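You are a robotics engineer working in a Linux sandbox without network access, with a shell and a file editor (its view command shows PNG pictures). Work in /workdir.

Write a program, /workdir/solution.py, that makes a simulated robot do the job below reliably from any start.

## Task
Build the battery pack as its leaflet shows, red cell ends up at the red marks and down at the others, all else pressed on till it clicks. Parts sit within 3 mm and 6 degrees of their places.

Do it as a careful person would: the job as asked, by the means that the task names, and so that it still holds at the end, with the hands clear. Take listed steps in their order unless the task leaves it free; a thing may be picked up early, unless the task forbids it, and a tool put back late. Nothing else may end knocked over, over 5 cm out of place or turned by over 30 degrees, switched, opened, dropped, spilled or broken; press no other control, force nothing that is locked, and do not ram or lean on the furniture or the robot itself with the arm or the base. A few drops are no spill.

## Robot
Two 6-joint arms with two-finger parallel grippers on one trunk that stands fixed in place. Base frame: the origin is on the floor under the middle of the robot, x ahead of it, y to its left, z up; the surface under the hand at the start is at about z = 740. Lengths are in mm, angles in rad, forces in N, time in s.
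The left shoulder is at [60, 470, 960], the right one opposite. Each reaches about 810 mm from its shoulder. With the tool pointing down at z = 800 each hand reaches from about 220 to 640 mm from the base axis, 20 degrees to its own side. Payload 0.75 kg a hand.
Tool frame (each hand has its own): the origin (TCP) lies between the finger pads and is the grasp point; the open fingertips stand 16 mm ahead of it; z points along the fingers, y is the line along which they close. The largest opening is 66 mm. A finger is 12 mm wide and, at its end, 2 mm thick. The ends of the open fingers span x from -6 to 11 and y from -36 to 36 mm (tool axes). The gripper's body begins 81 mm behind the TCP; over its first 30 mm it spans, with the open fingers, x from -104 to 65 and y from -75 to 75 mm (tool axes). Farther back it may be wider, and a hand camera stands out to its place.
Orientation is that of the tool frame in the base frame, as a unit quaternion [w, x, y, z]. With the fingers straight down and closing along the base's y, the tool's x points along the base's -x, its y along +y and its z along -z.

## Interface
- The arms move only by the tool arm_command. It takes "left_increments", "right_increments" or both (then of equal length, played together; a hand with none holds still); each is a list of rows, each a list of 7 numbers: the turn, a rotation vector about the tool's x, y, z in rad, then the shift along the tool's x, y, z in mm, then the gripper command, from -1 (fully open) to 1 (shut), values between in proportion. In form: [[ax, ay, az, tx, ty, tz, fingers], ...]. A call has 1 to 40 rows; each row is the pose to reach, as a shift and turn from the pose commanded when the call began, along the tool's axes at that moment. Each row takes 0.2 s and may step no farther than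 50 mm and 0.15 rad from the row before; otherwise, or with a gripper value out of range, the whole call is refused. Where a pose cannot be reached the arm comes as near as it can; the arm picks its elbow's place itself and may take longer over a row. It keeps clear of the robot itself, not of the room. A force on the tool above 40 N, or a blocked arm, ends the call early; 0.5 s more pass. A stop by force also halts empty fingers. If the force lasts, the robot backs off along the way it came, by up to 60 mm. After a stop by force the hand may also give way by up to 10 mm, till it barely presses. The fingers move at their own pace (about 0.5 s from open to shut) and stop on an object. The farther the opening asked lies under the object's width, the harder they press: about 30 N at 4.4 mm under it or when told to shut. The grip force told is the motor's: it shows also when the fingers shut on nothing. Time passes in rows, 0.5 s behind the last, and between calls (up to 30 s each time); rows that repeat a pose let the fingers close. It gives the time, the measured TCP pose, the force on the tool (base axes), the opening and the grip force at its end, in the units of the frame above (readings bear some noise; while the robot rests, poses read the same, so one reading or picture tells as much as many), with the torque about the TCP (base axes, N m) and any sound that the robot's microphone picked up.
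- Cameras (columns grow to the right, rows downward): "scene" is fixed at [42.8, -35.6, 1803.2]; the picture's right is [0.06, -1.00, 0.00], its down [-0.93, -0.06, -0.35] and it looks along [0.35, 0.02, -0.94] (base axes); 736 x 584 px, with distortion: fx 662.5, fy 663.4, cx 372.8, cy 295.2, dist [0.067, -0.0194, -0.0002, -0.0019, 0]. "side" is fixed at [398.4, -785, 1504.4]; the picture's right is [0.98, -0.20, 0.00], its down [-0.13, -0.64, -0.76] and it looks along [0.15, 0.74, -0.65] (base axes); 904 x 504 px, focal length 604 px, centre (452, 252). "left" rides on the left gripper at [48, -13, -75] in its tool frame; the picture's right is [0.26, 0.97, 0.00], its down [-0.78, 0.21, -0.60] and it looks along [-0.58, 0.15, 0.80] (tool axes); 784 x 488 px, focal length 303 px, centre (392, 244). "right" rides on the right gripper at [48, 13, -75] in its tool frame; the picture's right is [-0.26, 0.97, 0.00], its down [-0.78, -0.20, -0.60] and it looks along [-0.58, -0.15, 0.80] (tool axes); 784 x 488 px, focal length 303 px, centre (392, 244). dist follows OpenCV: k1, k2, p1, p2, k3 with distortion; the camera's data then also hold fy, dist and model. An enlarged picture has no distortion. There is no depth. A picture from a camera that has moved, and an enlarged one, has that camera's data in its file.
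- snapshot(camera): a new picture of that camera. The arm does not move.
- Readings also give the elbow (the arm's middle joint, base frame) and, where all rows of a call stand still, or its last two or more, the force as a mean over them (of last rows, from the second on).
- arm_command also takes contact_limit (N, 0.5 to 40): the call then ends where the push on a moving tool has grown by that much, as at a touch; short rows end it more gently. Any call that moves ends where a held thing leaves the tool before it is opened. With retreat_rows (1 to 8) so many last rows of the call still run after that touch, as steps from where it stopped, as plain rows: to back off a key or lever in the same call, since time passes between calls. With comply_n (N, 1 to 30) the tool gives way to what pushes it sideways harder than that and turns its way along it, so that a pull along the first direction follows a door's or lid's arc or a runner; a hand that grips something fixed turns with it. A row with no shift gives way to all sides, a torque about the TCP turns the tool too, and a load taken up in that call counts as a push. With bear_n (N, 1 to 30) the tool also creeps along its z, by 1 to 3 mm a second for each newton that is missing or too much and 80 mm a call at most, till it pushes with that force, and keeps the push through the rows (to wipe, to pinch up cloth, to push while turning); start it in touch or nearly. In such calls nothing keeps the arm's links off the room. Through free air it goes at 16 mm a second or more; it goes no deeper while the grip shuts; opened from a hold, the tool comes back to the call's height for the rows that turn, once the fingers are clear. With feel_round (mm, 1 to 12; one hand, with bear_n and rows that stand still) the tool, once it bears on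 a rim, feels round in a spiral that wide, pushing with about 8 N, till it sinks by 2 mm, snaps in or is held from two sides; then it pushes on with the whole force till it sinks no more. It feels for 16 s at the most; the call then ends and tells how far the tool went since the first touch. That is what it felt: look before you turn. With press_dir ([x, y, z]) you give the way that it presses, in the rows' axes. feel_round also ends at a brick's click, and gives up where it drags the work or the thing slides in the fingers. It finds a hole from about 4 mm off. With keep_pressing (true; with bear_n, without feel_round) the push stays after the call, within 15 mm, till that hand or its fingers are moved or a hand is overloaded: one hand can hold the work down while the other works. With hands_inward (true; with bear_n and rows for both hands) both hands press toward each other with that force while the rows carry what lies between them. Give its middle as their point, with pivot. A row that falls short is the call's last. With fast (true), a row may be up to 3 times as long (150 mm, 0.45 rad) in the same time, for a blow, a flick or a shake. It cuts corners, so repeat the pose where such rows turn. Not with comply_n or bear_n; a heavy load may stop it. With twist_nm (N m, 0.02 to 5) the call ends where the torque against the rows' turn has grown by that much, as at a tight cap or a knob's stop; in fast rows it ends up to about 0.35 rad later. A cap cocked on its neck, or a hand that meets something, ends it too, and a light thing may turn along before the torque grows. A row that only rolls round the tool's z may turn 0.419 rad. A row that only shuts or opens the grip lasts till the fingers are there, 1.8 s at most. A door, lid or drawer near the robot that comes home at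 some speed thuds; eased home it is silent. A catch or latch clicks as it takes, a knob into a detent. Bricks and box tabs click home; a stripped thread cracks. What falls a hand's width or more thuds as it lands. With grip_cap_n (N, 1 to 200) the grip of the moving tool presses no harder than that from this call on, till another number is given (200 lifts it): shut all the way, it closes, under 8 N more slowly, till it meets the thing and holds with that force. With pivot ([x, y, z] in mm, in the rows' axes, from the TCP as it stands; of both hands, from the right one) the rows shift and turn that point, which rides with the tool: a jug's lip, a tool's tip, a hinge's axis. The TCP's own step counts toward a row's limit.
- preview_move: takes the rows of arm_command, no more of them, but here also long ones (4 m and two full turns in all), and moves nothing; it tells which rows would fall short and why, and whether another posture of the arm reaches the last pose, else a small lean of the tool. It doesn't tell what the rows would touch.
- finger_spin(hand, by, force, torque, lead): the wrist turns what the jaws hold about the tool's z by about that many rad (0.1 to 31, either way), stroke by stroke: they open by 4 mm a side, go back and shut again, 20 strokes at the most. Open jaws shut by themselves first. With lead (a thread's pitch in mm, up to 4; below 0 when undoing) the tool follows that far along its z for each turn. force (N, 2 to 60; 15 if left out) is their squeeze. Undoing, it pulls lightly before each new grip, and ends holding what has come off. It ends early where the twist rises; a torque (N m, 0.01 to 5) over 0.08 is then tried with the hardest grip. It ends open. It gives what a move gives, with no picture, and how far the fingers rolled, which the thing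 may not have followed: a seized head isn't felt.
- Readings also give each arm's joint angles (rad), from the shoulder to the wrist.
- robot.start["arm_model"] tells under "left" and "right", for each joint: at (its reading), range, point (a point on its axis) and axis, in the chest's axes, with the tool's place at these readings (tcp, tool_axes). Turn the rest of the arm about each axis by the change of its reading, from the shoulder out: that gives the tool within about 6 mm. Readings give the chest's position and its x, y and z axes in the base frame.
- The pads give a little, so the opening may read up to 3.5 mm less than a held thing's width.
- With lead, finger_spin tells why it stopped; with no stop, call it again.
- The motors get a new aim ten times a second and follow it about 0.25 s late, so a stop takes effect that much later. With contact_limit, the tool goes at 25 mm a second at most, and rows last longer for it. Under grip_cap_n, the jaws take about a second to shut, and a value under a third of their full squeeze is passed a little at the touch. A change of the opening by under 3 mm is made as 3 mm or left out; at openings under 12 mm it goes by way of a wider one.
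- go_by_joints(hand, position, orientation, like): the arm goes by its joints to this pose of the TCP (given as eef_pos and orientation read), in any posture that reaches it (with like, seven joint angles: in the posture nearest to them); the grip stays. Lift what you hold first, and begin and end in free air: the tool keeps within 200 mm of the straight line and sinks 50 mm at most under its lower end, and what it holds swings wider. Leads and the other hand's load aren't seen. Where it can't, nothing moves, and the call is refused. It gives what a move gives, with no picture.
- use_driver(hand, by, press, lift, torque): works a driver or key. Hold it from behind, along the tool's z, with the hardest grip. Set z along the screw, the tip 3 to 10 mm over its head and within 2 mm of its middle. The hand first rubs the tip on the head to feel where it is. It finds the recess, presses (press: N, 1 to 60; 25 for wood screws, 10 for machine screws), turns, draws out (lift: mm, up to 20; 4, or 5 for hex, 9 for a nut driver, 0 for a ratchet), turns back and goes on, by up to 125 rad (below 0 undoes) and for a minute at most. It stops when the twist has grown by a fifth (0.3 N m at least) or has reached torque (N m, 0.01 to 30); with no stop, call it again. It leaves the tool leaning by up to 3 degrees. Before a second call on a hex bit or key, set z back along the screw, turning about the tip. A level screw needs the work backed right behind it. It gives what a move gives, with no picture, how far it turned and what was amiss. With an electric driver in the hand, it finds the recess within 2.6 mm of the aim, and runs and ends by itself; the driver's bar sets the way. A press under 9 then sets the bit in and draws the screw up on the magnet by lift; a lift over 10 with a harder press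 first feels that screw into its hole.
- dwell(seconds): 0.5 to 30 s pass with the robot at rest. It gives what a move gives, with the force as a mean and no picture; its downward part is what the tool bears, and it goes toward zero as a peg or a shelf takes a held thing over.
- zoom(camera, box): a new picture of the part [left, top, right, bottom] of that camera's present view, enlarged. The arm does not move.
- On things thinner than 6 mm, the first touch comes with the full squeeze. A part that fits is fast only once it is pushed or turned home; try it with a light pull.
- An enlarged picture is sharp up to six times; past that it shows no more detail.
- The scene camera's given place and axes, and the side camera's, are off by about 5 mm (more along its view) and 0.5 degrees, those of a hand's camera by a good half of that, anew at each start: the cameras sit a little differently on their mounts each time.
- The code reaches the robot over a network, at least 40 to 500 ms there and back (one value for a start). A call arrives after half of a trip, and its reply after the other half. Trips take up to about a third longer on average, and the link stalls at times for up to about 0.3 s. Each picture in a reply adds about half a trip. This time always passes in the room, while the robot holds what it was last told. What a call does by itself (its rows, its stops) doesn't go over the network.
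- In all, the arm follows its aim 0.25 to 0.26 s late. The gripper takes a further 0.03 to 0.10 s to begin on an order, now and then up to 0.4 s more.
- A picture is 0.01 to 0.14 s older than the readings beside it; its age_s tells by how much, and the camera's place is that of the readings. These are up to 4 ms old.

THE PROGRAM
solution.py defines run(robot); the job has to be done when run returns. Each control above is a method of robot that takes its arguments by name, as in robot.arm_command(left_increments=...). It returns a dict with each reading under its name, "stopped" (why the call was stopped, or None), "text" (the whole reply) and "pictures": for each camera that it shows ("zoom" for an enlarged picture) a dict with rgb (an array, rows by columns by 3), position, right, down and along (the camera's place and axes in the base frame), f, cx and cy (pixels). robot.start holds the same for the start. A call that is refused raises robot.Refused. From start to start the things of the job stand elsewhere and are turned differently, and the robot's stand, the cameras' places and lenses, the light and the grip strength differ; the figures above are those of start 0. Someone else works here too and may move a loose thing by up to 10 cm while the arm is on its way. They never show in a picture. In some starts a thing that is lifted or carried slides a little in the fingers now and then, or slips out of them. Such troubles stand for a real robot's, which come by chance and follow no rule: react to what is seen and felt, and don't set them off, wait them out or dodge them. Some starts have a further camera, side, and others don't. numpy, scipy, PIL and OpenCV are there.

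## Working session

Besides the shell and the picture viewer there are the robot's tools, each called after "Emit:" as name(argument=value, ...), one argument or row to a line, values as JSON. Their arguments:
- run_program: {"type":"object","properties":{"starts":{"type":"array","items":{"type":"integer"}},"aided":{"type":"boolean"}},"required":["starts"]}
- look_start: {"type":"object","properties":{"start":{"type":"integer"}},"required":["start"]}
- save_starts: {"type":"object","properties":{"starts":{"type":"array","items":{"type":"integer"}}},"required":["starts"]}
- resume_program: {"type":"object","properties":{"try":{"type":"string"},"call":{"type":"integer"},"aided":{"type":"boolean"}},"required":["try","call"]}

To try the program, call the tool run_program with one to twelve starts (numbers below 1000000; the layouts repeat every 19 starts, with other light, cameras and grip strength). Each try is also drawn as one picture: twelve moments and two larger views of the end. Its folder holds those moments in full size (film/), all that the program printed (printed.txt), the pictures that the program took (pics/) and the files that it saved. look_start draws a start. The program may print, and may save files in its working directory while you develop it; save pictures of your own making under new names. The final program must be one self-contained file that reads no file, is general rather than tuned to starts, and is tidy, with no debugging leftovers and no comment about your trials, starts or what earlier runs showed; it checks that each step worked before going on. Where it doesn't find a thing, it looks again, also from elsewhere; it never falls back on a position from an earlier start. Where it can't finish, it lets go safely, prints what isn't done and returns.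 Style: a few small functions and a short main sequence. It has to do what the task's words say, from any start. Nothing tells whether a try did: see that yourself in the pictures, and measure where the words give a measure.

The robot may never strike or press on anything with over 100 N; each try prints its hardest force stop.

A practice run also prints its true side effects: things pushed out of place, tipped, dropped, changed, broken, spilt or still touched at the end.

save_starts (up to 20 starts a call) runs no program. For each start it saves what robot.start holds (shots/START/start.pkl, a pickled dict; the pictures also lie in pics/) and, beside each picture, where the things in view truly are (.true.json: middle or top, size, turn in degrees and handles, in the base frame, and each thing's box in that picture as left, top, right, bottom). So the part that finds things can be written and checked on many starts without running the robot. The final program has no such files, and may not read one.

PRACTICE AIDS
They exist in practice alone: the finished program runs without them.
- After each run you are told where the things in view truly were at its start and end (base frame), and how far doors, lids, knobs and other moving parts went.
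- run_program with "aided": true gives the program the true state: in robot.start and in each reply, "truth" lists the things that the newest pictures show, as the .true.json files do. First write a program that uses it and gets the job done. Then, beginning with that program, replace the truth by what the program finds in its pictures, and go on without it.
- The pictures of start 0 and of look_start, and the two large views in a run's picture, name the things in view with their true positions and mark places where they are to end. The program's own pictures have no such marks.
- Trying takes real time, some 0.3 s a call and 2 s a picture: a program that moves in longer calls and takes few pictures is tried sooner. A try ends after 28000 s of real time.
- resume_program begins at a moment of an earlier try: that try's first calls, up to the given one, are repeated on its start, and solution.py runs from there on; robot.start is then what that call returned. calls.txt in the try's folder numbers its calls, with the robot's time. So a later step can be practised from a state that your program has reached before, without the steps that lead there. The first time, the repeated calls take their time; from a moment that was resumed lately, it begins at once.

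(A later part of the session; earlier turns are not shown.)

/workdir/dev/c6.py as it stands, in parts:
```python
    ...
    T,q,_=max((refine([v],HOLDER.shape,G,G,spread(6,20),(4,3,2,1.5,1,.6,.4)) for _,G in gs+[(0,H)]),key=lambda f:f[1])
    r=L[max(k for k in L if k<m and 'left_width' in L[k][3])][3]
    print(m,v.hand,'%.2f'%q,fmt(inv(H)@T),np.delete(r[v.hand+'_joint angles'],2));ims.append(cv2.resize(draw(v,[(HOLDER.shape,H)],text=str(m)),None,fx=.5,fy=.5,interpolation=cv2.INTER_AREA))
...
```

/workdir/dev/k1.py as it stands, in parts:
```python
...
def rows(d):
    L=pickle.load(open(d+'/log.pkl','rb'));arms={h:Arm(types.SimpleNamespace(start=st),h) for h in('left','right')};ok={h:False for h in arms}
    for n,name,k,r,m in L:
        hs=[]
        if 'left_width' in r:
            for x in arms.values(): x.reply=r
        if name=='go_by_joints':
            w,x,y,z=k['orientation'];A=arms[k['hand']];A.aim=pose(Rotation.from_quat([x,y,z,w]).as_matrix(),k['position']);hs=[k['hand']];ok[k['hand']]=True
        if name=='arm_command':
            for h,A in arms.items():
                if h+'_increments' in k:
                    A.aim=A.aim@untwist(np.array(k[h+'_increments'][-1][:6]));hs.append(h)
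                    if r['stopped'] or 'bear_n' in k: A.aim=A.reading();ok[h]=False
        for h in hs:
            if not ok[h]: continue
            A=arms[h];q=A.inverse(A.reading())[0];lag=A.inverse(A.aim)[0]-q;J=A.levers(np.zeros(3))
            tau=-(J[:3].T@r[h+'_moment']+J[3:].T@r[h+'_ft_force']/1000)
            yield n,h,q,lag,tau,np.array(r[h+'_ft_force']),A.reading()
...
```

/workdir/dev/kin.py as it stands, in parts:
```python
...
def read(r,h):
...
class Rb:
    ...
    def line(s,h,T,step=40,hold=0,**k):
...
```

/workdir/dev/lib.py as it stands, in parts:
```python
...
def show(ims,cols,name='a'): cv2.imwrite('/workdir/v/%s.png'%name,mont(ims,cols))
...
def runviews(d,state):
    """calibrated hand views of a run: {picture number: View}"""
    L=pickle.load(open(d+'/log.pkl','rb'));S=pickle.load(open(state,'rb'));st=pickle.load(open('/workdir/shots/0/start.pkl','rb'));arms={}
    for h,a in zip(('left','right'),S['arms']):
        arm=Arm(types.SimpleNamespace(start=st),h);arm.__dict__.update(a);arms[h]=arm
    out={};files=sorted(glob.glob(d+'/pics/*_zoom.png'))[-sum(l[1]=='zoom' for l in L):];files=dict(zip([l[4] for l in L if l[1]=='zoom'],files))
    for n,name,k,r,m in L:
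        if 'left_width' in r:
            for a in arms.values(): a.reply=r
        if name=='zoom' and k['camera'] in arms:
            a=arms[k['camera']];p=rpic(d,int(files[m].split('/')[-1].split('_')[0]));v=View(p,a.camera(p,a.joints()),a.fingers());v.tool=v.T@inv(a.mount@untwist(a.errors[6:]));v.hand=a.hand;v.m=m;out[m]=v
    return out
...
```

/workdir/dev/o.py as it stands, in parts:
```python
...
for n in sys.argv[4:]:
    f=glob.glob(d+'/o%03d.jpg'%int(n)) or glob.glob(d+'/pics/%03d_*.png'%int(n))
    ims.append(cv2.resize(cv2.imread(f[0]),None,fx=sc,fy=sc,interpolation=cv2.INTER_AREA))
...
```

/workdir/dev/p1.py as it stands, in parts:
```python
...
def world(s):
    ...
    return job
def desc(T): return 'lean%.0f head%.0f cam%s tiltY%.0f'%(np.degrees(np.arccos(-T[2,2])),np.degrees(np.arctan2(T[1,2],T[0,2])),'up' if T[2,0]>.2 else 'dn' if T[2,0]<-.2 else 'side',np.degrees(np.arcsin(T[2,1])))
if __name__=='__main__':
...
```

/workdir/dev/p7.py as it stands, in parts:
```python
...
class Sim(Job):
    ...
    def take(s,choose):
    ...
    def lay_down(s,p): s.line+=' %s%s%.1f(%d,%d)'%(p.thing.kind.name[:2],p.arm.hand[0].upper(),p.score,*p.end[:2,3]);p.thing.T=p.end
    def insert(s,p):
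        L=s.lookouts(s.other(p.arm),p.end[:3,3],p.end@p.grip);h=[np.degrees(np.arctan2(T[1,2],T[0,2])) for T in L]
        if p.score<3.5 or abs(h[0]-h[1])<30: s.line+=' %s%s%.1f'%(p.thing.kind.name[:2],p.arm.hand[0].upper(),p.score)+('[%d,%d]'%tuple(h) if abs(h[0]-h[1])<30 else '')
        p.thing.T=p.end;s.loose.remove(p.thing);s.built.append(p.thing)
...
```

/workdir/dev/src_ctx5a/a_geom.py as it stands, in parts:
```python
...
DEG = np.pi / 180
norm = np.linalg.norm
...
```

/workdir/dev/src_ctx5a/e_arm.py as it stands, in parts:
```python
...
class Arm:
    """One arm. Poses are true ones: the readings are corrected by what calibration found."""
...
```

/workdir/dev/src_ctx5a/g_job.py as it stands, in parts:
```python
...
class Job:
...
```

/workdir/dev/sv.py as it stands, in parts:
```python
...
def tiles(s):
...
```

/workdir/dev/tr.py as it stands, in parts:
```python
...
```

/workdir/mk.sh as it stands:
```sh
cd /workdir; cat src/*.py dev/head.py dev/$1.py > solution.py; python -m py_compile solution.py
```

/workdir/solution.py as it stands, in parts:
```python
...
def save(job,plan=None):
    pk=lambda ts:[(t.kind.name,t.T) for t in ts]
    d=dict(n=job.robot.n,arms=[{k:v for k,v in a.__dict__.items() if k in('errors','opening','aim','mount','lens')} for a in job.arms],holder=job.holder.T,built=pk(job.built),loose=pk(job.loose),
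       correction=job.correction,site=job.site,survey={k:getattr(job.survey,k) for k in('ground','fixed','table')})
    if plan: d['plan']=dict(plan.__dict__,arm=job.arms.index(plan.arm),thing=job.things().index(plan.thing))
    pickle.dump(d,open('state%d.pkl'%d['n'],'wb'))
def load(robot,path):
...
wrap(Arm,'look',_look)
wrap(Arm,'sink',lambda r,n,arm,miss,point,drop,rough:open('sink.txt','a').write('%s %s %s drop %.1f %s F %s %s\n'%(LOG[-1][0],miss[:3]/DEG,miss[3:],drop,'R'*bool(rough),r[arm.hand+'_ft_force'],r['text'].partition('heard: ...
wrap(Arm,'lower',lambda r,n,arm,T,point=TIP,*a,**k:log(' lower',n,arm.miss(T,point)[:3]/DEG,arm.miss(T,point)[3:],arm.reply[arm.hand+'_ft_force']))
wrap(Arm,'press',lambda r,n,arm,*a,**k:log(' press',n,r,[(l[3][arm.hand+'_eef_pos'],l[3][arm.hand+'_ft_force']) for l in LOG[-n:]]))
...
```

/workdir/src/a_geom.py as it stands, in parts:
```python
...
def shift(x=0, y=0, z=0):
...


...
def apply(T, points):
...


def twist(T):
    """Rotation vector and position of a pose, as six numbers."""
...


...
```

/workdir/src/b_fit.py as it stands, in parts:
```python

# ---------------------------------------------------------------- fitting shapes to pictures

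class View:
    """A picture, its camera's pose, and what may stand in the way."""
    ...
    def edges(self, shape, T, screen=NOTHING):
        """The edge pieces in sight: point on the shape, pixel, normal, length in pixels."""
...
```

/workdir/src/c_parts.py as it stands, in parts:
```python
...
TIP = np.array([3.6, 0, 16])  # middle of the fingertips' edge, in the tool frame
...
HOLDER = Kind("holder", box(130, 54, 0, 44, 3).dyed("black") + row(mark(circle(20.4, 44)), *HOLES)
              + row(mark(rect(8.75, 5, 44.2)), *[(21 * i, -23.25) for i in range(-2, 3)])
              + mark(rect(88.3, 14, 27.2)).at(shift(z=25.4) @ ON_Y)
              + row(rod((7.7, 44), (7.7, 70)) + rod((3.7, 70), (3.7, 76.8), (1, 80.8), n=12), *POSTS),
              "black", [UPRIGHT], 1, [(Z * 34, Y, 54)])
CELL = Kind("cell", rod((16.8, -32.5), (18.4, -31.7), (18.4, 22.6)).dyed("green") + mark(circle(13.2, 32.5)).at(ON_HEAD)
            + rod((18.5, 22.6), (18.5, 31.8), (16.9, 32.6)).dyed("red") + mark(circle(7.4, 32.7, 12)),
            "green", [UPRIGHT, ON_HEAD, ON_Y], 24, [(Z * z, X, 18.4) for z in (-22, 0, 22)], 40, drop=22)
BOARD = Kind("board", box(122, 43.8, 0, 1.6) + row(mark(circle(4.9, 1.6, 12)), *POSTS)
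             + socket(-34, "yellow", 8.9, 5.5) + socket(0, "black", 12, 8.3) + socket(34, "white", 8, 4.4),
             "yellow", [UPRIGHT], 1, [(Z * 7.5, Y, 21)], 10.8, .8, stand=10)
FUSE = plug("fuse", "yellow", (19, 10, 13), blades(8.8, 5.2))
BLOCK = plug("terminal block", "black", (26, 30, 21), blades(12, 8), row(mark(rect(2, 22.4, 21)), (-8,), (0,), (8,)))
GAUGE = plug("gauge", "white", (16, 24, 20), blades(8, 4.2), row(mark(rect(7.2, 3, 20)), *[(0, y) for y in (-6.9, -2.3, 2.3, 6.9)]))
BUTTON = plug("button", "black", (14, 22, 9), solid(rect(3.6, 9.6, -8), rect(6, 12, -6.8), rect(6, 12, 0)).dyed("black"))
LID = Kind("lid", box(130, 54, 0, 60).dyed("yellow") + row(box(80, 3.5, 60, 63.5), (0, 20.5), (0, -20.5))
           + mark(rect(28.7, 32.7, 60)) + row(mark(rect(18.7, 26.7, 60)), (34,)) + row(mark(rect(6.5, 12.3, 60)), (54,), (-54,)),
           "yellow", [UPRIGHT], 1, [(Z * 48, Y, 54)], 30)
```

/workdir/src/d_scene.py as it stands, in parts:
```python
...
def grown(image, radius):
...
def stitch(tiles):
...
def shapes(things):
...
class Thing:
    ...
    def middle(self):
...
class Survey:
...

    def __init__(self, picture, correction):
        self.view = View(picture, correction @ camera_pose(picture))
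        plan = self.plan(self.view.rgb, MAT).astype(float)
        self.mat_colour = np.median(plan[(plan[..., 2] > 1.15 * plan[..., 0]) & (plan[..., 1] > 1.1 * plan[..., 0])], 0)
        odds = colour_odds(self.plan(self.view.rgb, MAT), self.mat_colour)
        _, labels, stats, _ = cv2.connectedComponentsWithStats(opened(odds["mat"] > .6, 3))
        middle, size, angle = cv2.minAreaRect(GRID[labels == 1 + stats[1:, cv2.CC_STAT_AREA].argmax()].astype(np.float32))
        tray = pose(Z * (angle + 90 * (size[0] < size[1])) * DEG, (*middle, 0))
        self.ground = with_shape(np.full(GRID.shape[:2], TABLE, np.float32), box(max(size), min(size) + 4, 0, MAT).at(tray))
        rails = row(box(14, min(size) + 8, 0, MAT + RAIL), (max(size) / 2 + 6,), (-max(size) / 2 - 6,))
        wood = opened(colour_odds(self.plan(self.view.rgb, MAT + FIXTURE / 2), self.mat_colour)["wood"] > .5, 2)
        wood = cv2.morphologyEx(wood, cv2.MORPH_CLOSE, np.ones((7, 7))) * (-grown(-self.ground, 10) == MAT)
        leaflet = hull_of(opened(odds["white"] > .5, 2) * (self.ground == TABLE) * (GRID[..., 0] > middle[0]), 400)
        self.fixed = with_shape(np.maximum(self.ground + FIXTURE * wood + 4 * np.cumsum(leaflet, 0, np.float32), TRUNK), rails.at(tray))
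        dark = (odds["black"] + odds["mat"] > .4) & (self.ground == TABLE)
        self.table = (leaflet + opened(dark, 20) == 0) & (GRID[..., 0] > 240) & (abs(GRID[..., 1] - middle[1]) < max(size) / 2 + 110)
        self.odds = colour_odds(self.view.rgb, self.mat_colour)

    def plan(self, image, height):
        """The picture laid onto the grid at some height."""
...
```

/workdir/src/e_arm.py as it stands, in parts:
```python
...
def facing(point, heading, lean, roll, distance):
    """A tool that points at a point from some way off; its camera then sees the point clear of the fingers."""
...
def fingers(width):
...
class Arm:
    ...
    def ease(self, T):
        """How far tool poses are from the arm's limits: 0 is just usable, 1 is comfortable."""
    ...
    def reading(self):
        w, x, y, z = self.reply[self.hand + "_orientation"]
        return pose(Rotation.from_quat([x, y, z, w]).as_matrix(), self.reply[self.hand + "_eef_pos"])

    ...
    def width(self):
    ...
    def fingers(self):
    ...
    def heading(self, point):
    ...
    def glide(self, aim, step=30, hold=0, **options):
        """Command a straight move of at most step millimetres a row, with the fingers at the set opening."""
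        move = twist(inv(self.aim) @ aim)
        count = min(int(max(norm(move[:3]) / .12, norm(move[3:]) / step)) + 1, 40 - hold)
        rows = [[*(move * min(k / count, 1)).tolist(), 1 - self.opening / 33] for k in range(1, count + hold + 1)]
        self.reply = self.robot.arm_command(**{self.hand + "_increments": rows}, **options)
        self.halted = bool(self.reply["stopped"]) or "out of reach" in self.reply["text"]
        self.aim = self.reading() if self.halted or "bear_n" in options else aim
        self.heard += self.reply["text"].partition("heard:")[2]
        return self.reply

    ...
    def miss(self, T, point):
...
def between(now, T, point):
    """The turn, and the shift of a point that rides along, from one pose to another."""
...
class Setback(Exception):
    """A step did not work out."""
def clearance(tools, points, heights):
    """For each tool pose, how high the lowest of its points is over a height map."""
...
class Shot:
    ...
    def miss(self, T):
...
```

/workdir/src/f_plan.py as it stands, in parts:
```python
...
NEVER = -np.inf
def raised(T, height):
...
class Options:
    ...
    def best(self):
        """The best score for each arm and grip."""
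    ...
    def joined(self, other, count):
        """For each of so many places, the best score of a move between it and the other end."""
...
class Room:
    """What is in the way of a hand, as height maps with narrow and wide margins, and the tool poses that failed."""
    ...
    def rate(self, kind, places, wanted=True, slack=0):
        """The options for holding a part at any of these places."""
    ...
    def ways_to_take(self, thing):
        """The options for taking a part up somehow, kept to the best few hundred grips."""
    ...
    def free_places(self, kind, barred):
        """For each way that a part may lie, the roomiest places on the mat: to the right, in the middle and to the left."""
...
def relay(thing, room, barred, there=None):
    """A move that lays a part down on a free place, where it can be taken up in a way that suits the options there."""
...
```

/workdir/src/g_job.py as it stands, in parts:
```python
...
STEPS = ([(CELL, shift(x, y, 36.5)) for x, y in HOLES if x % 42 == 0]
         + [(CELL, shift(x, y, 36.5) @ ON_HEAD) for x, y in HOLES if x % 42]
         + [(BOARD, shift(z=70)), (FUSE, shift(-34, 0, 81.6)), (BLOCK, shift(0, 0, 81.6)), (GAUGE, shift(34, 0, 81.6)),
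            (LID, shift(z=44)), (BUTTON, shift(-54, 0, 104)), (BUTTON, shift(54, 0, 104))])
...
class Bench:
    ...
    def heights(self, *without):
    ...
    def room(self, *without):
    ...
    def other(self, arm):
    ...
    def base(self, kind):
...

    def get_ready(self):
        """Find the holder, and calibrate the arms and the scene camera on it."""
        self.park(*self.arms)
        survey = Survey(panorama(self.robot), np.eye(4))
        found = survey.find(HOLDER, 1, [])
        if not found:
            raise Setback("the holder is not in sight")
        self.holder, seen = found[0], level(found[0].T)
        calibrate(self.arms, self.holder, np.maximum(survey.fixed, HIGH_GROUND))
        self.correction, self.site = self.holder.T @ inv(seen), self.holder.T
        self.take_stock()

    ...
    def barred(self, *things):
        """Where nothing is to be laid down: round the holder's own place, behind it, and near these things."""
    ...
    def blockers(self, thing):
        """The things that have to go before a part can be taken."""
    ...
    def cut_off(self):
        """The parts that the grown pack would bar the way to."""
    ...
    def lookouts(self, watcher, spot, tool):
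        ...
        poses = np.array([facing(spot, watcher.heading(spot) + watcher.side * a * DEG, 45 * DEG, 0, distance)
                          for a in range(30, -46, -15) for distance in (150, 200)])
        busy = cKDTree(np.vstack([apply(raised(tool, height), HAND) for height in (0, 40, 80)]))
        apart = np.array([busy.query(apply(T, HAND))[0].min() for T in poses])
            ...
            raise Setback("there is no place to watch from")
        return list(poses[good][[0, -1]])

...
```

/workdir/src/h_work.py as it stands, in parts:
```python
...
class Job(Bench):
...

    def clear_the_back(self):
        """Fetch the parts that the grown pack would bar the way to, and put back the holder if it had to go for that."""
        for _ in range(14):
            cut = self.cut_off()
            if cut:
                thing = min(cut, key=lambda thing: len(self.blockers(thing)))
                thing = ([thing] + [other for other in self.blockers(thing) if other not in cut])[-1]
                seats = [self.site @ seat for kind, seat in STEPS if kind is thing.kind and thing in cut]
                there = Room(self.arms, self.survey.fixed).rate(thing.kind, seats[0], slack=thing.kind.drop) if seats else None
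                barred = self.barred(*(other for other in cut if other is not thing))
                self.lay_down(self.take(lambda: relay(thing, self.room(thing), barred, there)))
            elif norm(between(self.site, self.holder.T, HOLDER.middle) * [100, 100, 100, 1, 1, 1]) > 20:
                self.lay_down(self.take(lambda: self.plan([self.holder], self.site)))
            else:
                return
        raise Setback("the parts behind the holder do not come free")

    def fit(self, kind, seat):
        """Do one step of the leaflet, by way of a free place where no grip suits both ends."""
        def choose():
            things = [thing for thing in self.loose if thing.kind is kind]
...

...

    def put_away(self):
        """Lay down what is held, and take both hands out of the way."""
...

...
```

```bash
cd /workdir/dev; cat > p8.py <<'E'
from p1 import *
job=world(19+3);job.site=job.holder.T;job.failed=[]
for kind,seat in STEPS:
    things=[t for t in job.loose if t.kind is kind and (kind is not CELL or t.T[2,2]*seat[2,2]>-.5)]
    for k in range(3):
        p=job.plan(things,job.holder.T@seat)
        if p.final: break
        p.thing.T=p.end
    watcher=job.other(p.arm);spot=p.end[:3,3];tool=p.end@p.grip
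    poses = np.array([facing(spot, watcher.heading(spot) + watcher.side * a * DEG, 45 * DEG, 0, distance) for a in range(45, -46, -15) for distance in (150, 200)])
    busy = cKDTree(np.vstack([apply(raised(tool, height), HAND) for height in (0, 40, 80)]))
    apart = np.array([busy.query(apply(T, HAND))[0].min() for T in poses])
    print(kind.name,p.arm.hand,desc(tool),'ease',watcher.ease(poses).round(1),'\n   apart',apart.round(),'clear',clearance(poses, HAND, grown(job.heights(), 8)).round())
    p.thing.T=p.end;job.loose.remove(p.thing);job.built.append(p.thing)
E
python p8.py
```

```text
cell left lean38 head-15 camup tiltY0 ease [ 1.   1.   1.   1.   0.4  0.5 -0.2 -0.   0.4  0.5  1.   1.   1.   1. ] 
   apart [ 2.  3.  4.  6.  4. 26.  4. 24. 12. 44. 23. 58. 44. 75.] clear [ 96. 160.  96. 160. 103. 160.  96. 160.  62. 160.  44. 116.  81. 115.]
cell left lean38 head-75 camdn tiltY0 ease [ 1.   1.   1.   1.   0.4  0.5 -0.1  0.   0.4  0.5  1.   1.   1.   1. ] 
   apart [ 10.  43.  22.  57.  38.  71.  50.  84.  58.  98.  58.  98.  61. 101.] clear [ 96. 160.  96. 160.  96. 160.  81. 160.  44. 160.  81. 116.  44. 115.]
cell left lean30 head-60 camdn tiltY0 ease [ 1.   1.   1.   1.   0.3  0.5 -0.3 -0.1  0.3  0.5  1.   1.   1.   1. ] 
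   apart [14. 37.  9. 42. 20. 54. 31. 66. 44. 79. 43. 87. 40. 84.] clear [125. 160. 125. 160. 103. 160. 125. 150. 125. 141.  81.  96.  81.  96.]
cell right lean45 head0 camdn tiltY0 ease [ 1.   1.   1.   1.   0.5  0.6 -0.   0.1  0.5  0.6  1.   1.   1.   1. ] 
   apart [ 1.  6.  1.  5.  3.  5.  4. 23.  6. 23. 13. 44. 25. 58.] clear [ 96. 160.  96. 146. 103. 154.  60. 146.  60. 140.  60. 128.  60.  95.]
cell left lean38 head-60 camdn tiltY0 ease [ 1.   1.   1.   1.   0.3  0.5 -0.4 -0.2  0.3  0.5  1.   1.   1.   1. ] 
   apart [ 4. 26.  9. 37. 20. 53. 33. 66. 46. 81. 58. 94. 58. 98.] clear [ 96. 160. 125. 160. 122. 160. 105. 157. 105. 140.  61.  96.  61.  96.]
cell left lean45 head-45 camdn tiltY0 ease [ 1.   1.   1.   1.   0.3  0.5 -0.3 -0.2  0.3  0.5  1.   1.   1.   1. ] 
   apart [ 6. 23.  5. 17.  4. 37. 17. 52. 37. 69. 50. 85. 63. 98.] clear [ 96. 160.  96. 160. 115. 160. 105. 141.  61. 141.  61.  96.  61.  94.]
cell left lean30 head-30 camup tiltY0 ease [ 1.   1.   1.   1.   0.4  0.5 -0.2 -0.1  0.4  0.5  1.   1.   1.   1. ] 
   apart [ 3. 11. 11. 35.  4. 31. 11. 43. 22. 56. 35. 69. 49. 83.] clear [ 96. 160. 125. 160. 103. 160. 103. 160.  88. 150.  88. 116.  81. 116.]
cell left lean37 head-30 camdn tiltY-0 ease [ 1.   1.   1.   1.   0.4  0.5 -0.2 -0.   0.4  0.5  1.   1.   1.   1. ] 
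   apart [ 3.  2. 10. 33.  6. 26. 10. 41. 21. 56. 36. 69. 49. 83.] clear [ 96. 160.  96. 160.  96. 160.  81. 160.  62. 150.  81. 116.  80. 115.]
cell left lean37 head-30 camup tiltY0 ease [ 1.   1.   1.   1.   0.3  0.5 -0.3 -0.2  0.3  0.5  1.   1.   1.   1. ] 
   apart [ 3.  4.  5. 29.  4. 21.  6. 40. 19. 54. 38. 70. 52. 86.] clear [125. 160. 103. 160. 125. 160. 115. 157. 115. 141.  81.  96.  81.  96.]
cell left lean45 head-30 camup tiltY0 ease [ 1.   1.   1.   1.   0.3  0.5 -0.3 -0.1  0.3  0.5  1.   1.   1.   1. ] 
   apart [ 1.  3.  3. 25.  2. 17.  8. 37. 21. 53. 43. 73. 55. 89.] clear [ 96. 160.  96. 160. 125. 160. 115. 141. 109. 141.  81.  96.  80.  96.]
board right lean30 head90 camup tiltY0 ease [1.  1.  1.  1.  0.6 0.7 0.2 0.3 0.6 0.7 1.  1.  1.  1. ] 
   apart [ 21.  56.  37.  70.  52.  87.  64.  99.  74. 110.  79. 115.  83. 118.] clear [159. 192. 130. 187. 145. 191. 145. 184. 139. 174. 139. 174. 139. 174.]
fuse left lean52 head-0 camup tiltY0 ease [1.  1.  1.  1.  0.6 0.8 0.2 0.3 0.6 0.8 1.  1.  1.  1. ] 
   apart [ 1.  2.  1.  5.  1.  5.  4. 11.  4. 22. 21. 44. 36. 66.] clear [141. 206. 141. 206. 141. 206. 133. 206.  97. 206.  97. 161.  99. 160.]
terminal block right lean30 head90 camdn tiltY0 ease [1.  1.  1.  1.  0.6 0.8 0.2 0.4 0.6 0.8 1.  1.  1.  1. ] 
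   apart [21. 56. 31. 66. 49. 82. 45. 86. 42. 88. 43. 86. 45. 87.] clear [170. 206. 141. 199. 156. 203. 156. 196. 150. 186. 150. 186. 150. 186.]
gauge right lean52 head-0 camup tiltY0 ease [1.  1.  1.  1.  0.7 0.9 0.4 0.5 0.7 0.9 1.  1.  1.  1. ] 
   apart [ 2.  5.  1.  2.  3.  6.  3. 10.  4. 28. 24. 48. 38. 69.] clear [170. 206. 170. 206. 167. 192. 106. 206.  99. 186.  89. 186.  99. 186.]
lid right lean30 head90 camdn tiltY0 ease [ 1.   1.   1.   1.   0.5  0.6 -0.   0.1  0.5  0.6  1.   1.   1.   1. ] 
   apart [33. 56. 44. 66. 49. 82. 45. 79. 43. 76. 44. 77. 46. 80.] clear [133. 168. 119. 161. 119. 165. 119. 158. 113. 148. 113. 148. 113. 148.]
button right lean52 head90 camdn tiltY0 ease [1.  1.  1.  1.  0.7 0.9 0.3 0.4 0.7 0.9 1.  1.  1.  1. ] 
   apart [ 35.  60.  48.  83.  61.  96.  69. 109.  75. 118.  83. 126.  92. 134.] clear [179. 228. 179. 228. 179. 208. 183. 228. 173. 208. 193. 208. 173. 208.]
button right lean60 head90 camup tiltY0 ease [0.4 0.6 1.  1.  0.9 1.  0.6 0.7 0.9 1.  1.  1.  0.4 0.6] 
   apart [ 42.  76.  59.  93.  67. 107.  72. 115.  79. 121.  88. 130.  90. 131.] clear [193. 228. 193. 228. 193. 228.  89. 228.  80. 131.  80. 122.  80. 131.]
```

```bash
cd /workdir/dev; cat > p8.py <<'E'
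from p1 import *
job=world(20);job.site=job.holder.T;job.failed=[]
print([(t.kind.name,t.middle().round()) for t in job.loose])
cut=job.cut_off();print('cut',[(t.kind.name,t.middle().round()) for t in cut])
for t in cut: print(t.kind.name,[(b.kind.name,b.middle().round()) for b in job.blockers(t)])
h=job.holder
print('holder',job.room(h).ways_to_take(h).scores.max(),[(b.kind.name,b.middle().round()) for b in job.blockers(h)])
for o in job.loose:
    if norm(o.middle()-h.middle())<220: print(o.kind.name,o.middle().round(),job.room(h,o).ways_to_take(h).scores.max())
E
python p8.py; python p7.py 20
```

```text
[('lid', array([ 562., -220.,  778.])), ('board', array([ 466., -219.,  766.])), ('cell', array([460.,  17., 784.])), ('cell', array([470., 125., 784.])), ('cell', array([453., 173., 784.])), ('cell', array([434., 238., 784.])), ('cell', array([587., 132., 784.])), ('cell', array([557., 234., 784.])), ('cell', array([558., 186., 783.])), ('cell', array([558., 282., 783.])), ('cell', array([558.,  90., 784.])), ('cell', array([498., 282., 783.])), ('terminal block', array([ 382., -144.,  765.])), ('fuse', array([281.,  21., 745.])), ('gauge', array([392.,  -2., 759.])), ('button', array([411., -93., 758.])), ('button', array([572.,  31., 758.]))]
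cut [('button', array([572.,  31., 758.]))]
button [('holder', array([512., -30., 791.])), ('cell', array([558.,  90., 784.]))]
holder 3.2017236787216925 []
lid [ 562. -220.  778.] 3.2807246440003737
board [ 466. -219.  766.] 3.2017236787216925
cell [460.  17. 784.] 3.2017236787216925
cell [470. 125. 784.] 3.2017236787216925
cell [453. 173. 784.] 3.2017236787216925
cell [587. 132. 784.] 3.2017236787216925
cell [558.  90. 784.] 3.2017236787216925
terminal block [ 382. -144.  765.] 3.2017236787216925
gauge [392.  -2. 759.] 3.2017236787216925
button [411. -93. 758.] 3.2017236787216925
button [572.  31. 758.] 3.2017236787216925
1:  ceL5.1(362,56) FAIL never holder (9s)
```

```bash
cd /workdir/dev; cat > pl.py <<'E'
from sv import *
ims=[]
for s in map(int,sys.argv[1:]):
    v=View(stitch(tiles(s)));im=cv2.resize(plan(v,k=2),None,fx=.55,fy=.55,interpolation=cv2.INTER_AREA)[:,:,::-1].copy();cv2.putText(im,str(s),(5,20),0,.7,(0,0,255),2);ims.append(im)
show(ims,1)
E
python pl.py 20
```

```text
(no output)
```

View /workdir/v/a.png

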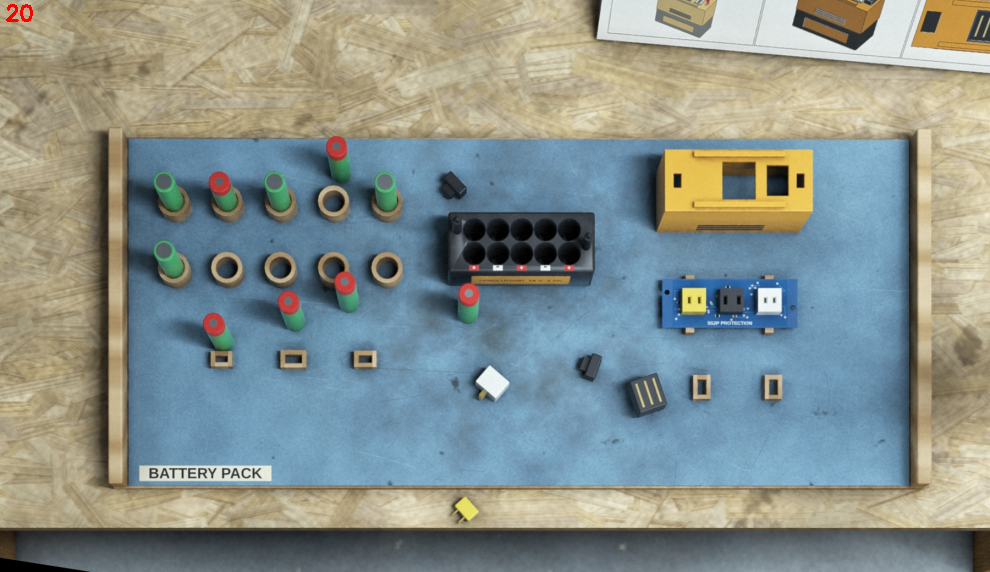

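```bash
cd /workdir/dev; cat > p8.py <<'E'
from p1 import *
job=world(20);job.site=job.holder.T;job.failed=[]
h=job.holder
cut=job.cut_off()
c=[b for b in job.blockers(cut[0])][-1]
for step in range(2):
    room=job.room(h);barred=job.barred(*cut)
    here=room.ways_to_take(h);places=np.array(room.free_places(HOLDER,barred) or [h.T])
    print(len(places),[(p[:2,3].round(),round(twist(p)[2]/DEG)) for p in places])
    print(room.rate(here.kind,places,here.best().max(0)>NEVER).joined(here,len(places)))
    print([desc(h.T@g) for g,s in zip(here.kind.grips,here.best().max(0)) if s>NEVER][::4])
    c.T=shift(362-558,56-90)@c.T
E
python p8.py
```

```text
2 [(array([362., 104.]), 90), (array([362., 104.]), -90)]
[-inf 6.59]
['lean38 head90 camdn tiltY0', 'lean22 head90 camdn tiltY0', 'lean22 head90 camdn tiltY0', 'lean38 head90 camdn tiltY0', 'lean30 head90 camup tiltY0', 'lean22 head90 camdn tiltY0', 'lean45 head90 camdn tiltY0']
2 [(array([362., 152.]), 90), (array([362., 152.]), -90)]
[-inf -inf]
['lean38 head90 camdn tiltY0', 'lean22 head90 camdn tiltY0', 'lean22 head90 camdn tiltY0', 'lean38 head90 camdn tiltY0', 'lean30 head90 camup tiltY0', 'lean22 head90 camdn tiltY0', 'lean45 head90 camdn tiltY0']
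```

```bash
cd /workdir; python - <<'E'
import re
p='src/h_work.py';s=open(p).read()
a=s.index('    def clear_the_back');b=s.index('    def fit(')
s=s[:a]+'''    def clear_the_back(self):
        """Fetch the parts that the grown pack would bar the way to, and put back the holder if it had to go for that."""
        def aside(thing):
            seats = [self.site @ seat for kind, seat in STEPS if kind is thing.kind and thing in cut]
            there = Room(self.arms, self.survey.fixed).rate(thing.kind, seats[0], slack=thing.kind.drop) if seats else None
            return relay(thing, self.room(thing), self.barred(*(other for other in cut if other is not thing)), there)

        for _ in range(14):
            cut = self.cut_off()
            if cut:
                first = min(cut, key=lambda thing: len(self.blockers(thing)))
                things = [other for other in self.blockers(first) if other not in cut] or [first]
                self.lay_down(self.take(lambda: max(map(aside, things), key=lambda plan: plan.score > NEVER)))
            elif norm(between(self.site, self.holder.T, HOLDER.middle) * [100, 100, 100, 1, 1, 1]) > 20:
                self.lay_down(self.take(lambda: self.plan([self.holder], self.site)))
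            else:
                return
        raise Setback("the parts behind the holder do not come free")

'''+s[b:]
open(p,'w').write(s)
p='src/g_job.py';s=open(p).read()
s=s.replace("for a in range(30, -46, -15) for distance in (150, 200)])","for a in range(30, -46, -15) for distance in (150, 200, 240)])")
s=s.replace("        return list(poses[good][[0, -1]])","        nearest = [group[ok][0] for group, ok in zip(poses.reshape(-1, 3, 4, 4), good.reshape(-1, 3)) if ok.any()]\n        return [nearest[0], nearest[-1]]")
open(p,'w').write(s)
E
cd dev; sed -i 's/if p.score<3.5 or abs(h\[0\]-h\[1\])<30:/if p.score<2.5:/' p7.py
(python p7.py 19 20 21 22 23 24 25 26 27 > /tmp/a.txt 2>&1 &) ; python p7.py 28 29 30 31 32 33 34 35 36 37 > /tmp/b.txt 2>&1; sleep 20; cat /tmp/a.txt /tmp/b.txt
```

```text
0:  hoR4.8(386,-112) fuR1.6(387,53) hoR6.8(512,-30) | ceL1.1(361,187) gaL0.5(391,58) (13s)
1:  hoR4.6(362,104) ceL5.1(350,-76) buL2.9(361,224) hoR6.6(512,-30) | gaL4.5(362,73) (17s)
2:  hoR4.8(554,-280) buR3.2(397,-123) hoR6.8(512,-30) | gaL4.6(379,58) buR3.4(398,-124) (9s)
3:  | boR4.0(386,-100) fuL3.6(364,80) gaL2.1(367,82) buL3.2(374,56) (4s)
4:  hoR4.8(386,-88) ceL5.1(362,44) fuL-0.6(360,209) hoR6.8(512,-30) | gaL4.6(403,10) (17s)
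5:  | ceL3.8(362,56) gaL3.5(403,-4) buR3.3(397,-171) (5s)
6:  hoR4.8(386,-112) ceL5.1(362,56) fuL1.2(352,-28) hoR6.8(512,-30) | ceL3.2(362,140) ceL2.1(362,140) gaR4.6(403,-112) (18s)
7:  | ceL3.9(362,32) fuL3.7(362,34) gaL4.5(403,-16) buR3.4(398,-172) (5s)
8:  | fuR1.7(412,-65) gaL3.9(415,-66) buR3.2(398,-76) buR3.4(422,-268) (4s)
9:  | ceL2.4(374,56) gaL3.4(371,61) buR3.4(374,56) buR3.4(398,-124) (5s)
10:  hoL3.2(362,164) gaR3.6(551,-274) hoL5.1(512,-30) | fuL3.6(364,213) buR3.0(398,-124) (10s)
11:  hoR4.7(386,-88) fuR3.1(352,-172) gaR2.9(350,-225) hoR6.7(512,-30) | (14s)
12:  | gaL4.5(362,85) buR3.4(362,79) buR3.4(397,-111) (4s)
13:  | (3s)
14:  hoR4.8(386,-40) ceL5.1(398,44) fuL1.8(359,212) hoR6.8(512,-30) | gaL4.6(379,58) (16s)
15:  | gaL1.5(364,205) buR3.2(410,-112) (4s)
16:  | liR5.0(530,-256) buR3.4(398,-124) (4s)
17:  hoR4.8(374,-4) gaR2.1(355,-148) hoR6.8(512,-30) | buR3.4(374,56) (10s)
18:  | gaL4.2(362,61) (3s)
```

```bash
cd /workdir; cat > dev/head.py <<'E'


# ================= dev
import pickle, time
LOG=[];NOW=[0];real_run=run
class Spy:
    def __init__(s,r,n=0): s.r=r;s.start=r.start;s.Refused=r.Refused;s.n=n;s.m=0
    def __getattr__(s,name):
        def f(**k):
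            s.m+=1
            try: r=getattr(s.r,name)(**k)
            except s.Refused as e: LOG.append((s.n,'refused '+name,k,dict(text=str(e)),s.m));log('refused',name,str(e)[:100]);raise
            s.n+=1;LOG.append((s.n,name,k,{a:b for a,b in r.items() if a!='pictures'},s.m));NOW[0]=r.get('t',NOW[0])
            if r.get('stopped') or 'out of reach' in r['text']: log('!! stopped',name,r.get('stopped'),'reach'*('out of reach' in r['text']))
            if 'heard:' in r['text']: log('   heard',r['text'].partition('heard:')[2].split('\n')[0][:50])
            return r
        return f
np.set_printoptions(suppress=True,linewidth=200,precision=1)
def fmt(T): v=twist(T);return '%s %s'%((v[:3]/DEG).round(1),v[3:].round(1))
def desc(T): return 'lean%.0f head%.0f cam%s tiltY%.0f'%(np.degrees(np.arccos(-T[2,2])),np.degrees(np.arctan2(T[1,2],T[0,2])),'up' if T[2,0]>.2 else 'dn' if T[2,0]<-.2 else 'side',np.degrees(np.arcsin(T[2,1])))
KINDS={k.name:k for k in(HOLDER,LID,BOARD,CELL,BLOCK,FUSE,GAUGE,BUTTON)}
def save(job,plan=None):
    pk=lambda ts:[(t.kind.name,t.T) for t in ts]
    d=dict(n=job.robot.n,arms=[{k:v for k,v in a.__dict__.items() if k in('errors','opening','aim','mount')} for a in job.arms],holder=job.holder.T,built=pk(job.built),loose=pk(job.loose),
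       correction=job.correction,site=job.site)
    if plan: d['plan']=dict(plan.__dict__,arm=job.arms.index(plan.arm),thing=job.things().index(plan.thing))
    else: d['survey']={k:getattr(job.survey,k) for k in('ground','fixed','table')}
    pickle.dump(d,open('state%d.pkl'%d['n'],'wb'))
def load(robot,path):
    import types
    d=pickle.load(open(path,'rb'));robot.n=d['n'];job=Job.__new__(Job);job.robot=robot;job.arms=[];job.failed=[]
    st=pickle.load(open('/workdir/shots/0/start.pkl','rb'))
    for h,a in zip(('left','right'),d['arms']):
        arm=Arm(types.SimpleNamespace(start=st),h);arm.robot=robot;arm.__dict__.update(a);job.arms.append(arm)
    r=robot.start if 'left_width' in robot.start else robot.r.dwell(seconds=.5)
    if r is not robot.start: robot.n+=1
    for a in job.arms: a.reply=r
    up=lambda ts:[Thing(KINDS[n],T) for n,T in ts]
    job.holder=Thing(HOLDER,d['holder']);job.built=up(d['built']);job.loose=up(d['loose']);job.correction=d['correction'];job.site=d.get('site',d['holder']);job.survey=types.SimpleNamespace(**d['survey'])
    return job
def dev_main(robot): real_run(robot)
def run(robot):
    robot=Spy(robot)
    try: dev_main(robot)
    except Exception:
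        import traceback;t=traceback.format_exc();log(t);print(t.strip().split('\n')[-1][:150])
    finally: pickle.dump(LOG,open('log.pkl','wb'))
def overlay(view,items,text=''):
    im=(255*(view.rgb[:,:,::-1]/255)**.7).astype(np.uint8).copy();keep=view.screen
    for k,(shape,T,screen) in enumerate(items):
        view.screen=keep if screen is None else screen
        _,uv,n,l=view.edges(shape,T);t=n@[[0,-1],[1,0]]*l[:,None]*.2
        for a,b in zip(uv-t,uv+t): cv2.line(im,tuple((a*16).astype(int)),tuple((b*16).astype(int)),[(255,0,255),(0,255,0),(255,255,0)][k%3],1,cv2.LINE_AA,4)
    view.screen=keep;cv2.putText(im,'%d %s'%(view.m,text),(5,18),0,.6,(0,0,255),2);cv2.imwrite('o%03d.jpg'%view.m,im)
def log(*a):
    with open('dev.txt','a') as f: f.write(' '.join(map(str,(LOG[-1][0] if LOG else '','%ds'%NOW[0],*a)))+'\n')
def wrap(cls,name,after,before=None):
    f=getattr(cls,name)
    def g(*a,**k):
        n0=len(LOG);b=before(*a,**k) if before else None
        try: r=f(*a,**k)
        except Setback as e: log(name,'SETBACK',e);raise
        after(r,b if before else len(LOG)-n0,*a,**k);return r
    setattr(cls,name,g)
def _take(p,n,job,*a): log('TAKEN',p.thing.kind.name,p.arm.hand,'final' if p.final else 'relay','%.1f'%p.score,'w',p.width,p.arm.width(),desc(p.start@p.grip),p.start[:3,3].round(),'->',desc(p.end@p.grip),p.end[:3,3].round(),'tip',apply(p.grip,TIP));save(job,p)
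wrap(Job,'take',_take)
def _look(r,n,arm,*a): r.m=LOG[-1][4]
wrap(Arm,'look',_look)
wrap(Arm,'sink',lambda r,n,arm,miss,point,drop,rough:open('sink.txt','a').write('%s %s %s drop %.1f %s F %s %s\n'%(LOG[-1][0],miss[:3]/DEG,miss[3:],drop,'R'*bool(rough),r[arm.hand+'_ft_force'],r['text'].partition('heard:')[2][:30].strip())))
wrap(Arm,'lower',lambda r,n,arm,T,point=TIP,*a,**k:log('   lower',n,arm.miss(T,point)[:3]/DEG,arm.miss(T,point)[3:],arm.reply[arm.hand+'_ft_force']))
wrap(Arm,'press',lambda r,n,arm,*a,**k:log('   press',n,r,*['%s'%(np.array(l[3][arm.hand+'_eef_pos'])-LOG[-n-1][3].get(arm.hand+'_eef_pos',0)) for l in LOG[len(LOG)-n:]]))
def _locate(r,T,job,thing,view): log('  locate',thing.kind.name,'q%.2f'%r,thing.middle(),'moved',between(T,thing.T,thing.kind.middle)*[57,57,57,1,1,1],[view.m]);overlay(view,[(thing.kind.shape,thing.T,None)],'locate')
wrap(Job,'locate',_locate,lambda job,thing,view:thing.T)
def _sight(r,b,job,views,thing,*a):
    hands=job.arms[0].fingers()+job.arms[1].fingers();base=job.base(thing.kind)
    log('  sight q%.2f'%r,'part',between(b[0],thing.T,thing.kind.middle)*[57,57,57,1,1,1],'pack',between(b[1],job.holder.T,HOLDER.middle)*[57,57,57,1,1,1],[v.m for v in views])
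    for v in views: overlay(v,[(thing.kind.shape,thing.T,hands+shapes(job.things(thing))),(base.kind.shape,base.T,hands+shapes(job.things(base)))],'sight')
wrap(Job,'sight',_sight,lambda job,views,thing,*a:(thing.T,job.holder.T))
wrap(Job,'confirm',lambda r,n,job,arm,thing,*a:log('BUILT',len(job.built),thing.kind.name))
wrap(Job,'lay_down',lambda r,n,job,p:log('LAID',p.thing.kind.name,p.thing.middle()))
def _stock(r,n,job): log('STOCK holder',fmt(job.holder.T),*['%s%s'%(t.kind.name[:2],t.middle().round().astype(int)) for t in job.loose]);save(job)
wrap(Job,'take_stock',_stock)
_cal=calibrate
def calibrate(arms,holder,heights):
    try: _cal(arms,holder,heights)
    except Setback as e: log('calibrate SETBACK',e);raise
    log('CALIBRATED',*[a.errors*np.r_[[57.3]*9,1,1,1] for a in arms],fmt(holder.T))
for _n in('insert','fit','put_away','clear_the_back','get_ready'): wrap(Job,_n,lambda *a,**k:0)
E
echo "" > dev/x0.py; bash mk.sh x0; cd dev; cat > d.sh <<'E'
#!/bin/bash
# d.sh RUN START [grep args]
f=$(ls -d /workdir/runs/$(printf %03d $1)_*start$2* | head -1); shift; shift
if [ $# -gt 0 ]; then grep -E "$@" $f/dev.txt; else cat $f/dev.txt; fi
E
chmod +x d.sh
```

```text
(no output)
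```

Emit:
run_program(
  starts=[32,37,31,35],
)

```text
start 32: the program ran to its end; ended at 757 s after 683 calls; force stops 0; side effects: none; picture: runs/026_start32/film.png
truly, at the start (base frame, mm): battery cell middle [556.0, 234.0, 783.0], turned -90.0 degrees; battery cell middle [556.0, 90.0, 783.0], turned -90.0 degrees; battery cell middle [400.0, 142.0, 783.0], turned -161.0 degrees; battery cell middle [496.0, 282.0, 783.0], turned -90.0 degrees; battery cell middle [537.0, 151.0, 783.0], turned 48.0 degrees; battery cell middle [457.0, 202.0, 783.0], turned -169.0 degrees; battery cell middle [556.0, 186.0, 783.0], turned -90.0 degrees; battery cell middle [421.0, 57.0, 783.0], turned 115.0 degrees; battery cell middle [556.0, 282.0, 783.0], turned -90.0 degrees; battery cell middle [460.0, 254.0, 783.0], turned -177.0 degrees; protection board middle [466.0, -220.0, 767.0], turned -90.0 degrees; blade fuse middle [311.0, -29.0, 756.0], turned 163.0 degrees; terminal block middle [599.0, 45.0, 765.0], turned -71.0 degrees; charge gauge middle [354.0, -64.0, 759.0], turned -60.0 degrees; battery lid middle [582.0, -187.0, 781.0], turned -106.0 degrees; release button middle [279.0, 18.0, 749.0], turned -156.0 degrees
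truly, at the end (base frame, mm): battery cell middle [558.0, 243.0, 794.0], turned -86.0 degrees; battery cell middle [556.0, 90.0, 783.0], turned -90.0 degrees; battery cell middle [523.0, -28.0, 787.0], turned 145.0 degrees; battery cell middle [496.0, 282.0, 783.0], turned -90.0 degrees; battery cell middle [403.0, 4.0, 783.0], turned 1.0 degrees; battery cell middle [522.0, 14.0, 787.0], turned -86.0 degrees; battery cell middle [556.0, 186.0, 783.0], turned -90.0 degrees; battery cell middle [501.0, 13.0, 787.0], turned 78.0 degrees; battery cell middle [556.0, 282.0, 783.0], turned -90.0 degrees; battery cell middle [501.0, -29.0, 788.0], turned -54.0 degrees; protection board middle [466.0, -220.0, 767.0], turned -90.0 degrees; blade fuse middle [311.0, -29.0, 756.0], turned 163.0 degrees; terminal block middle [599.0, 45.0, 765.0], turned -72.0 degrees; charge gauge middle [354.0, -64.0, 759.0], turned -55.0 degrees; battery lid middle [582.0, -187.0, 781.0], turned -107.0 degrees; release button middle [279.0, 18.0, 749.0], turned -156.0 degrees
setback: the cell is not in its place
setback: the holder is not where it was
setback: the holder is not where it was
setback: the holder is not where it was
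setback: the holder is not where it was
setback: the holder is not where it was
setback: the holder is not where it was
setback: the holder is not where it was
not done: cell, cell, cell, cell, cell, cell, cell, board, fuse, terminal block, gauge, lid, button, button

start 37: the program ran to its end; ended at 779 s after 764 calls; force stops 0; side effects: none; picture: runs/026_start37/film.png
truly, at the start (base frame, mm): battery cell middle [598.0, 234.0, 783.0], turned 97.0 degrees; battery cell middle [556.0, 90.0, 783.0], turned -90.0 degrees; battery cell middle [496.0, 138.0, 783.0], turned -90.0 degrees; battery cell middle [496.0, 282.0, 783.0], turned -90.0 degrees; battery cell middle [595.0, 123.0, 783.0], turned 138.0 degrees; battery cell middle [496.0, 186.0, 783.0], turned -90.0 degrees; battery cell middle [556.0, 186.0, 783.0], turned -90.0 degrees; battery cell middle [424.0, 38.0, 783.0], turned 118.0 degrees; battery cell middle [556.0, 282.0, 783.0], turned -90.0 degrees; battery cell middle [432.0, 207.0, 783.0], turned -134.0 degrees; protection board middle [466.0, -220.0, 767.0], turned -90.0 degrees; blade fuse middle [366.0, -136.0, 756.0], turned -6.0 degrees; terminal block middle [329.0, 130.0, 765.0], turned 59.0 degrees; charge gauge middle [603.0, 170.0, 759.0], turned -87.0 degrees; battery lid middle [354.0, -54.0, 781.0], turned 150.0 degrees; release button middle [328.0, -146.0, 758.0], turned -108.0 degrees
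truly, at the end (base frame, mm): battery cell middle [509.0, -52.0, 788.0], turned 106.0 degrees; battery cell middle [556.0, 90.0, 783.0], turned -90.0 degrees; battery cell middle [524.0, 33.0, 787.0], turned -71.0 degrees; battery cell middle [496.0, 282.0, 783.0], turned -90.0 degrees; battery cell middle [506.0, -10.0, 788.0], turned 144.0 degrees; battery cell middle [527.0, -8.0, 788.0], turned -41.0 degrees; battery cell middle [556.0, 186.0, 783.0], turned -90.0 degrees; battery cell middle [503.0, 31.0, 787.0], turned 136.0 degrees; battery cell middle [556.0, 282.0, 783.0], turned -90.0 degrees; battery cell middle [443.0, 212.0, 783.0], turned -151.0 degrees; protection board middle [466.0, -220.0, 767.0], turned -90.0 degrees; blade fuse middle [367.0, -136.0, 756.0], turned -6.0 degrees; terminal block middle [329.0, 130.0, 765.0], turned 59.0 degrees; charge gauge middle [603.0, 170.0, 759.0], turned -87.0 degrees; battery lid middle [354.0, -54.0, 781.0], turned 150.0 degrees; release button middle [328.0, -146.0, 758.0], turned -108.0 degrees
setback: the holder is not where it was
setback: the holder is not where it was
setback: the holder is not where it was
setback: the holder is not where it was
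setback: the holder is not where it was
setback: the holder is not where it was
setback: the holder is not where it was
setback: the holder is not where it was
not done: cell, cell, cell, cell, cell, board, fuse, terminal block, gauge, lid, button, button

start 31: the program ran to its end; ended at 861 s after 708 calls; force stops 0; side effects: none; picture: runs/026_start31/film.png
truly, at the start (base frame, mm): battery cell middle [612.0, 217.0, 783.0], turned -18.0 degrees; battery cell middle [556.0, 90.0, 783.0], turned -90.0 degrees; battery cell middle [463.0, 149.0, 783.0], turned 34.0 degrees; battery cell middle [496.0, 282.0, 783.0], turned -90.0 degrees; battery cell middle [595.0, 116.0, 783.0], turned 28.0 degrees; battery cell middle [465.0, 199.0, 783.0], turned -16.0 degrees; battery cell middle [556.0, 186.0, 783.0], turned -90.0 degrees; battery cell middle [428.0, 89.0, 783.0], turned -177.0 degrees; battery cell middle [556.0, 282.0, 783.0], turned -90.0 degrees; battery cell middle [496.0, 234.0, 783.0], turned -90.0 degrees; protection board middle [466.0, -220.0, 767.0], turned -90.0 degrees; blade fuse middle [322.0, -62.0, 756.0], turned -90.0 degrees; terminal block middle [313.0, 26.0, 765.0], turned 151.0 degrees; charge gauge middle [616.0, 286.0, 759.0], turned 18.0 degrees; battery lid middle [540.0, -305.0, 781.0], turned 86.0 degrees; release button middle [444.0, -59.0, 758.0], turned -160.0 degrees
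truly, at the end (base frame, mm): battery cell middle [502.0, -74.0, 787.0], turned -114.0 degrees; battery cell middle [556.0, 90.0, 783.0], turned -90.0 degrees; battery cell middle [524.0, -32.0, 787.0], turned -73.0 degrees; battery cell middle [496.0, 282.0, 783.0], turned -90.0 degrees; battery cell middle [394.0, -116.0, 783.0], turned -144.0 degrees; battery cell middle [503.0, -32.0, 787.0], turned 80.0 degrees; battery cell middle [556.0, 186.0, 783.0], turned -90.0 degrees; battery cell middle [504.0, 11.0, 787.0], turned -178.0 degrees; battery cell middle [556.0, 282.0, 783.0], turned -90.0 degrees; battery cell middle [525.0, 10.0, 787.0], turned 137.0 degrees; protection board middle [466.0, -220.0, 767.0], turned -90.0 degrees; blade fuse middle [322.0, -62.0, 756.0], turned -90.0 degrees; terminal block middle [313.0, 26.0, 765.0], turned 151.0 degrees; charge gauge middle [616.0, 286.0, 759.0], turned 18.0 degrees; battery lid middle [540.0, -305.0, 781.0], turned 86.0 degrees; release button middle [444.0, -59.0, 758.0], turned -160.0 degrees
setback: the holder is not where it was
setback: the holder is not where it was
setback: the holder is not where it was
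setback: the holder is not where it was
setback: the holder is not where it was
setback: the holder is not where it was
setback: the holder is not where it was
setback: the holder is not where it was
not done: cell, cell, cell, cell, cell, board, fuse, terminal block, gauge, lid, button, button

start 35: the program ran to its end; ended at 631 s after 575 calls; force stops 0; side effects: none; picture: runs/026_start35/film.png
truly, at the start (base frame, mm): battery cell middle [585.0, 236.0, 783.0], turned 125.0 degrees; battery cell middle [556.0, 90.0, 783.0], turned -90.0 degrees; battery cell middle [455.0, 121.0, 783.0], turned -69.0 degrees; battery cell middle [496.0, 282.0, 783.0], turned -90.0 degrees; battery cell middle [556.0, 138.0, 783.0], turned -90.0 degrees; battery cell middle [496.0, 186.0, 783.0], turned -90.0 degrees; battery cell middle [556.0, 186.0, 783.0], turned -90.0 degrees; battery cell middle [384.0, 52.0, 783.0], turned 10.0 degrees; battery cell middle [556.0, 282.0, 783.0], turned -90.0 degrees; battery cell middle [429.0, 217.0, 783.0], turned 167.0 degrees; protection board middle [466.0, -220.0, 767.0], turned -90.0 degrees; blade fuse middle [404.0, -103.0, 756.0], turned 28.0 degrees; terminal block middle [450.0, -98.0, 765.0], turned 89.0 degrees; charge gauge middle [317.0, 43.0, 759.0], turned 83.0 degrees; battery lid middle [594.0, -255.0, 781.0], turned 81.0 degrees; release button middle [303.0, 120.0, 758.0], turned 164.0 degrees
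truly, at the end (base frame, mm): battery cell middle [591.0, 242.0, 783.0], turned 129.0 degrees; battery cell middle [556.0, 90.0, 783.0], turned -90.0 degrees; battery cell middle [456.0, 123.0, 783.0], turned -47.0 degrees; battery cell middle [496.0, 282.0, 783.0], turned -90.0 degrees; battery cell middle [556.0, 138.0, 783.0], turned -90.0 degrees; battery cell middle [483.0, 159.0, 760.0], turned -72.0 degrees; battery cell middle [556.0, 186.0, 783.0], turned -90.0 degrees; battery cell middle [492.0, 18.0, 788.0], turned 27.0 degrees; battery cell middle [556.0, 282.0, 783.0], turned -90.0 degrees; battery cell middle [430.0, 218.0, 783.0], turned 169.0 degrees; protection board middle [466.0, -220.0, 767.0], turned -90.0 degrees; blade fuse middle [404.0, -103.0, 756.0], turned 28.0 degrees; terminal block middle [450.0, -98.0, 765.0], turned 89.0 degrees; charge gauge middle [317.0, 43.0, 759.0], turned 78.0 degrees; battery lid middle [594.0, -255.0, 781.0], turned 81.0 degrees; release button middle [303.0, 120.0, 758.0], turned 164.0 degrees
setback: the cell is not in its place
setback: the cell does not go in
setback: the holder is not where it was
setback: the holder is not where it was
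setback: the holder is not where it was
setback: the holder is not where it was
setback: the holder is not where it was
setback: the cell is not in the fingers
not done: cell, cell, cell, cell, cell, cell, cell, cell, cell, cell, board, fuse, terminal block, gauge, lid, button, button
```

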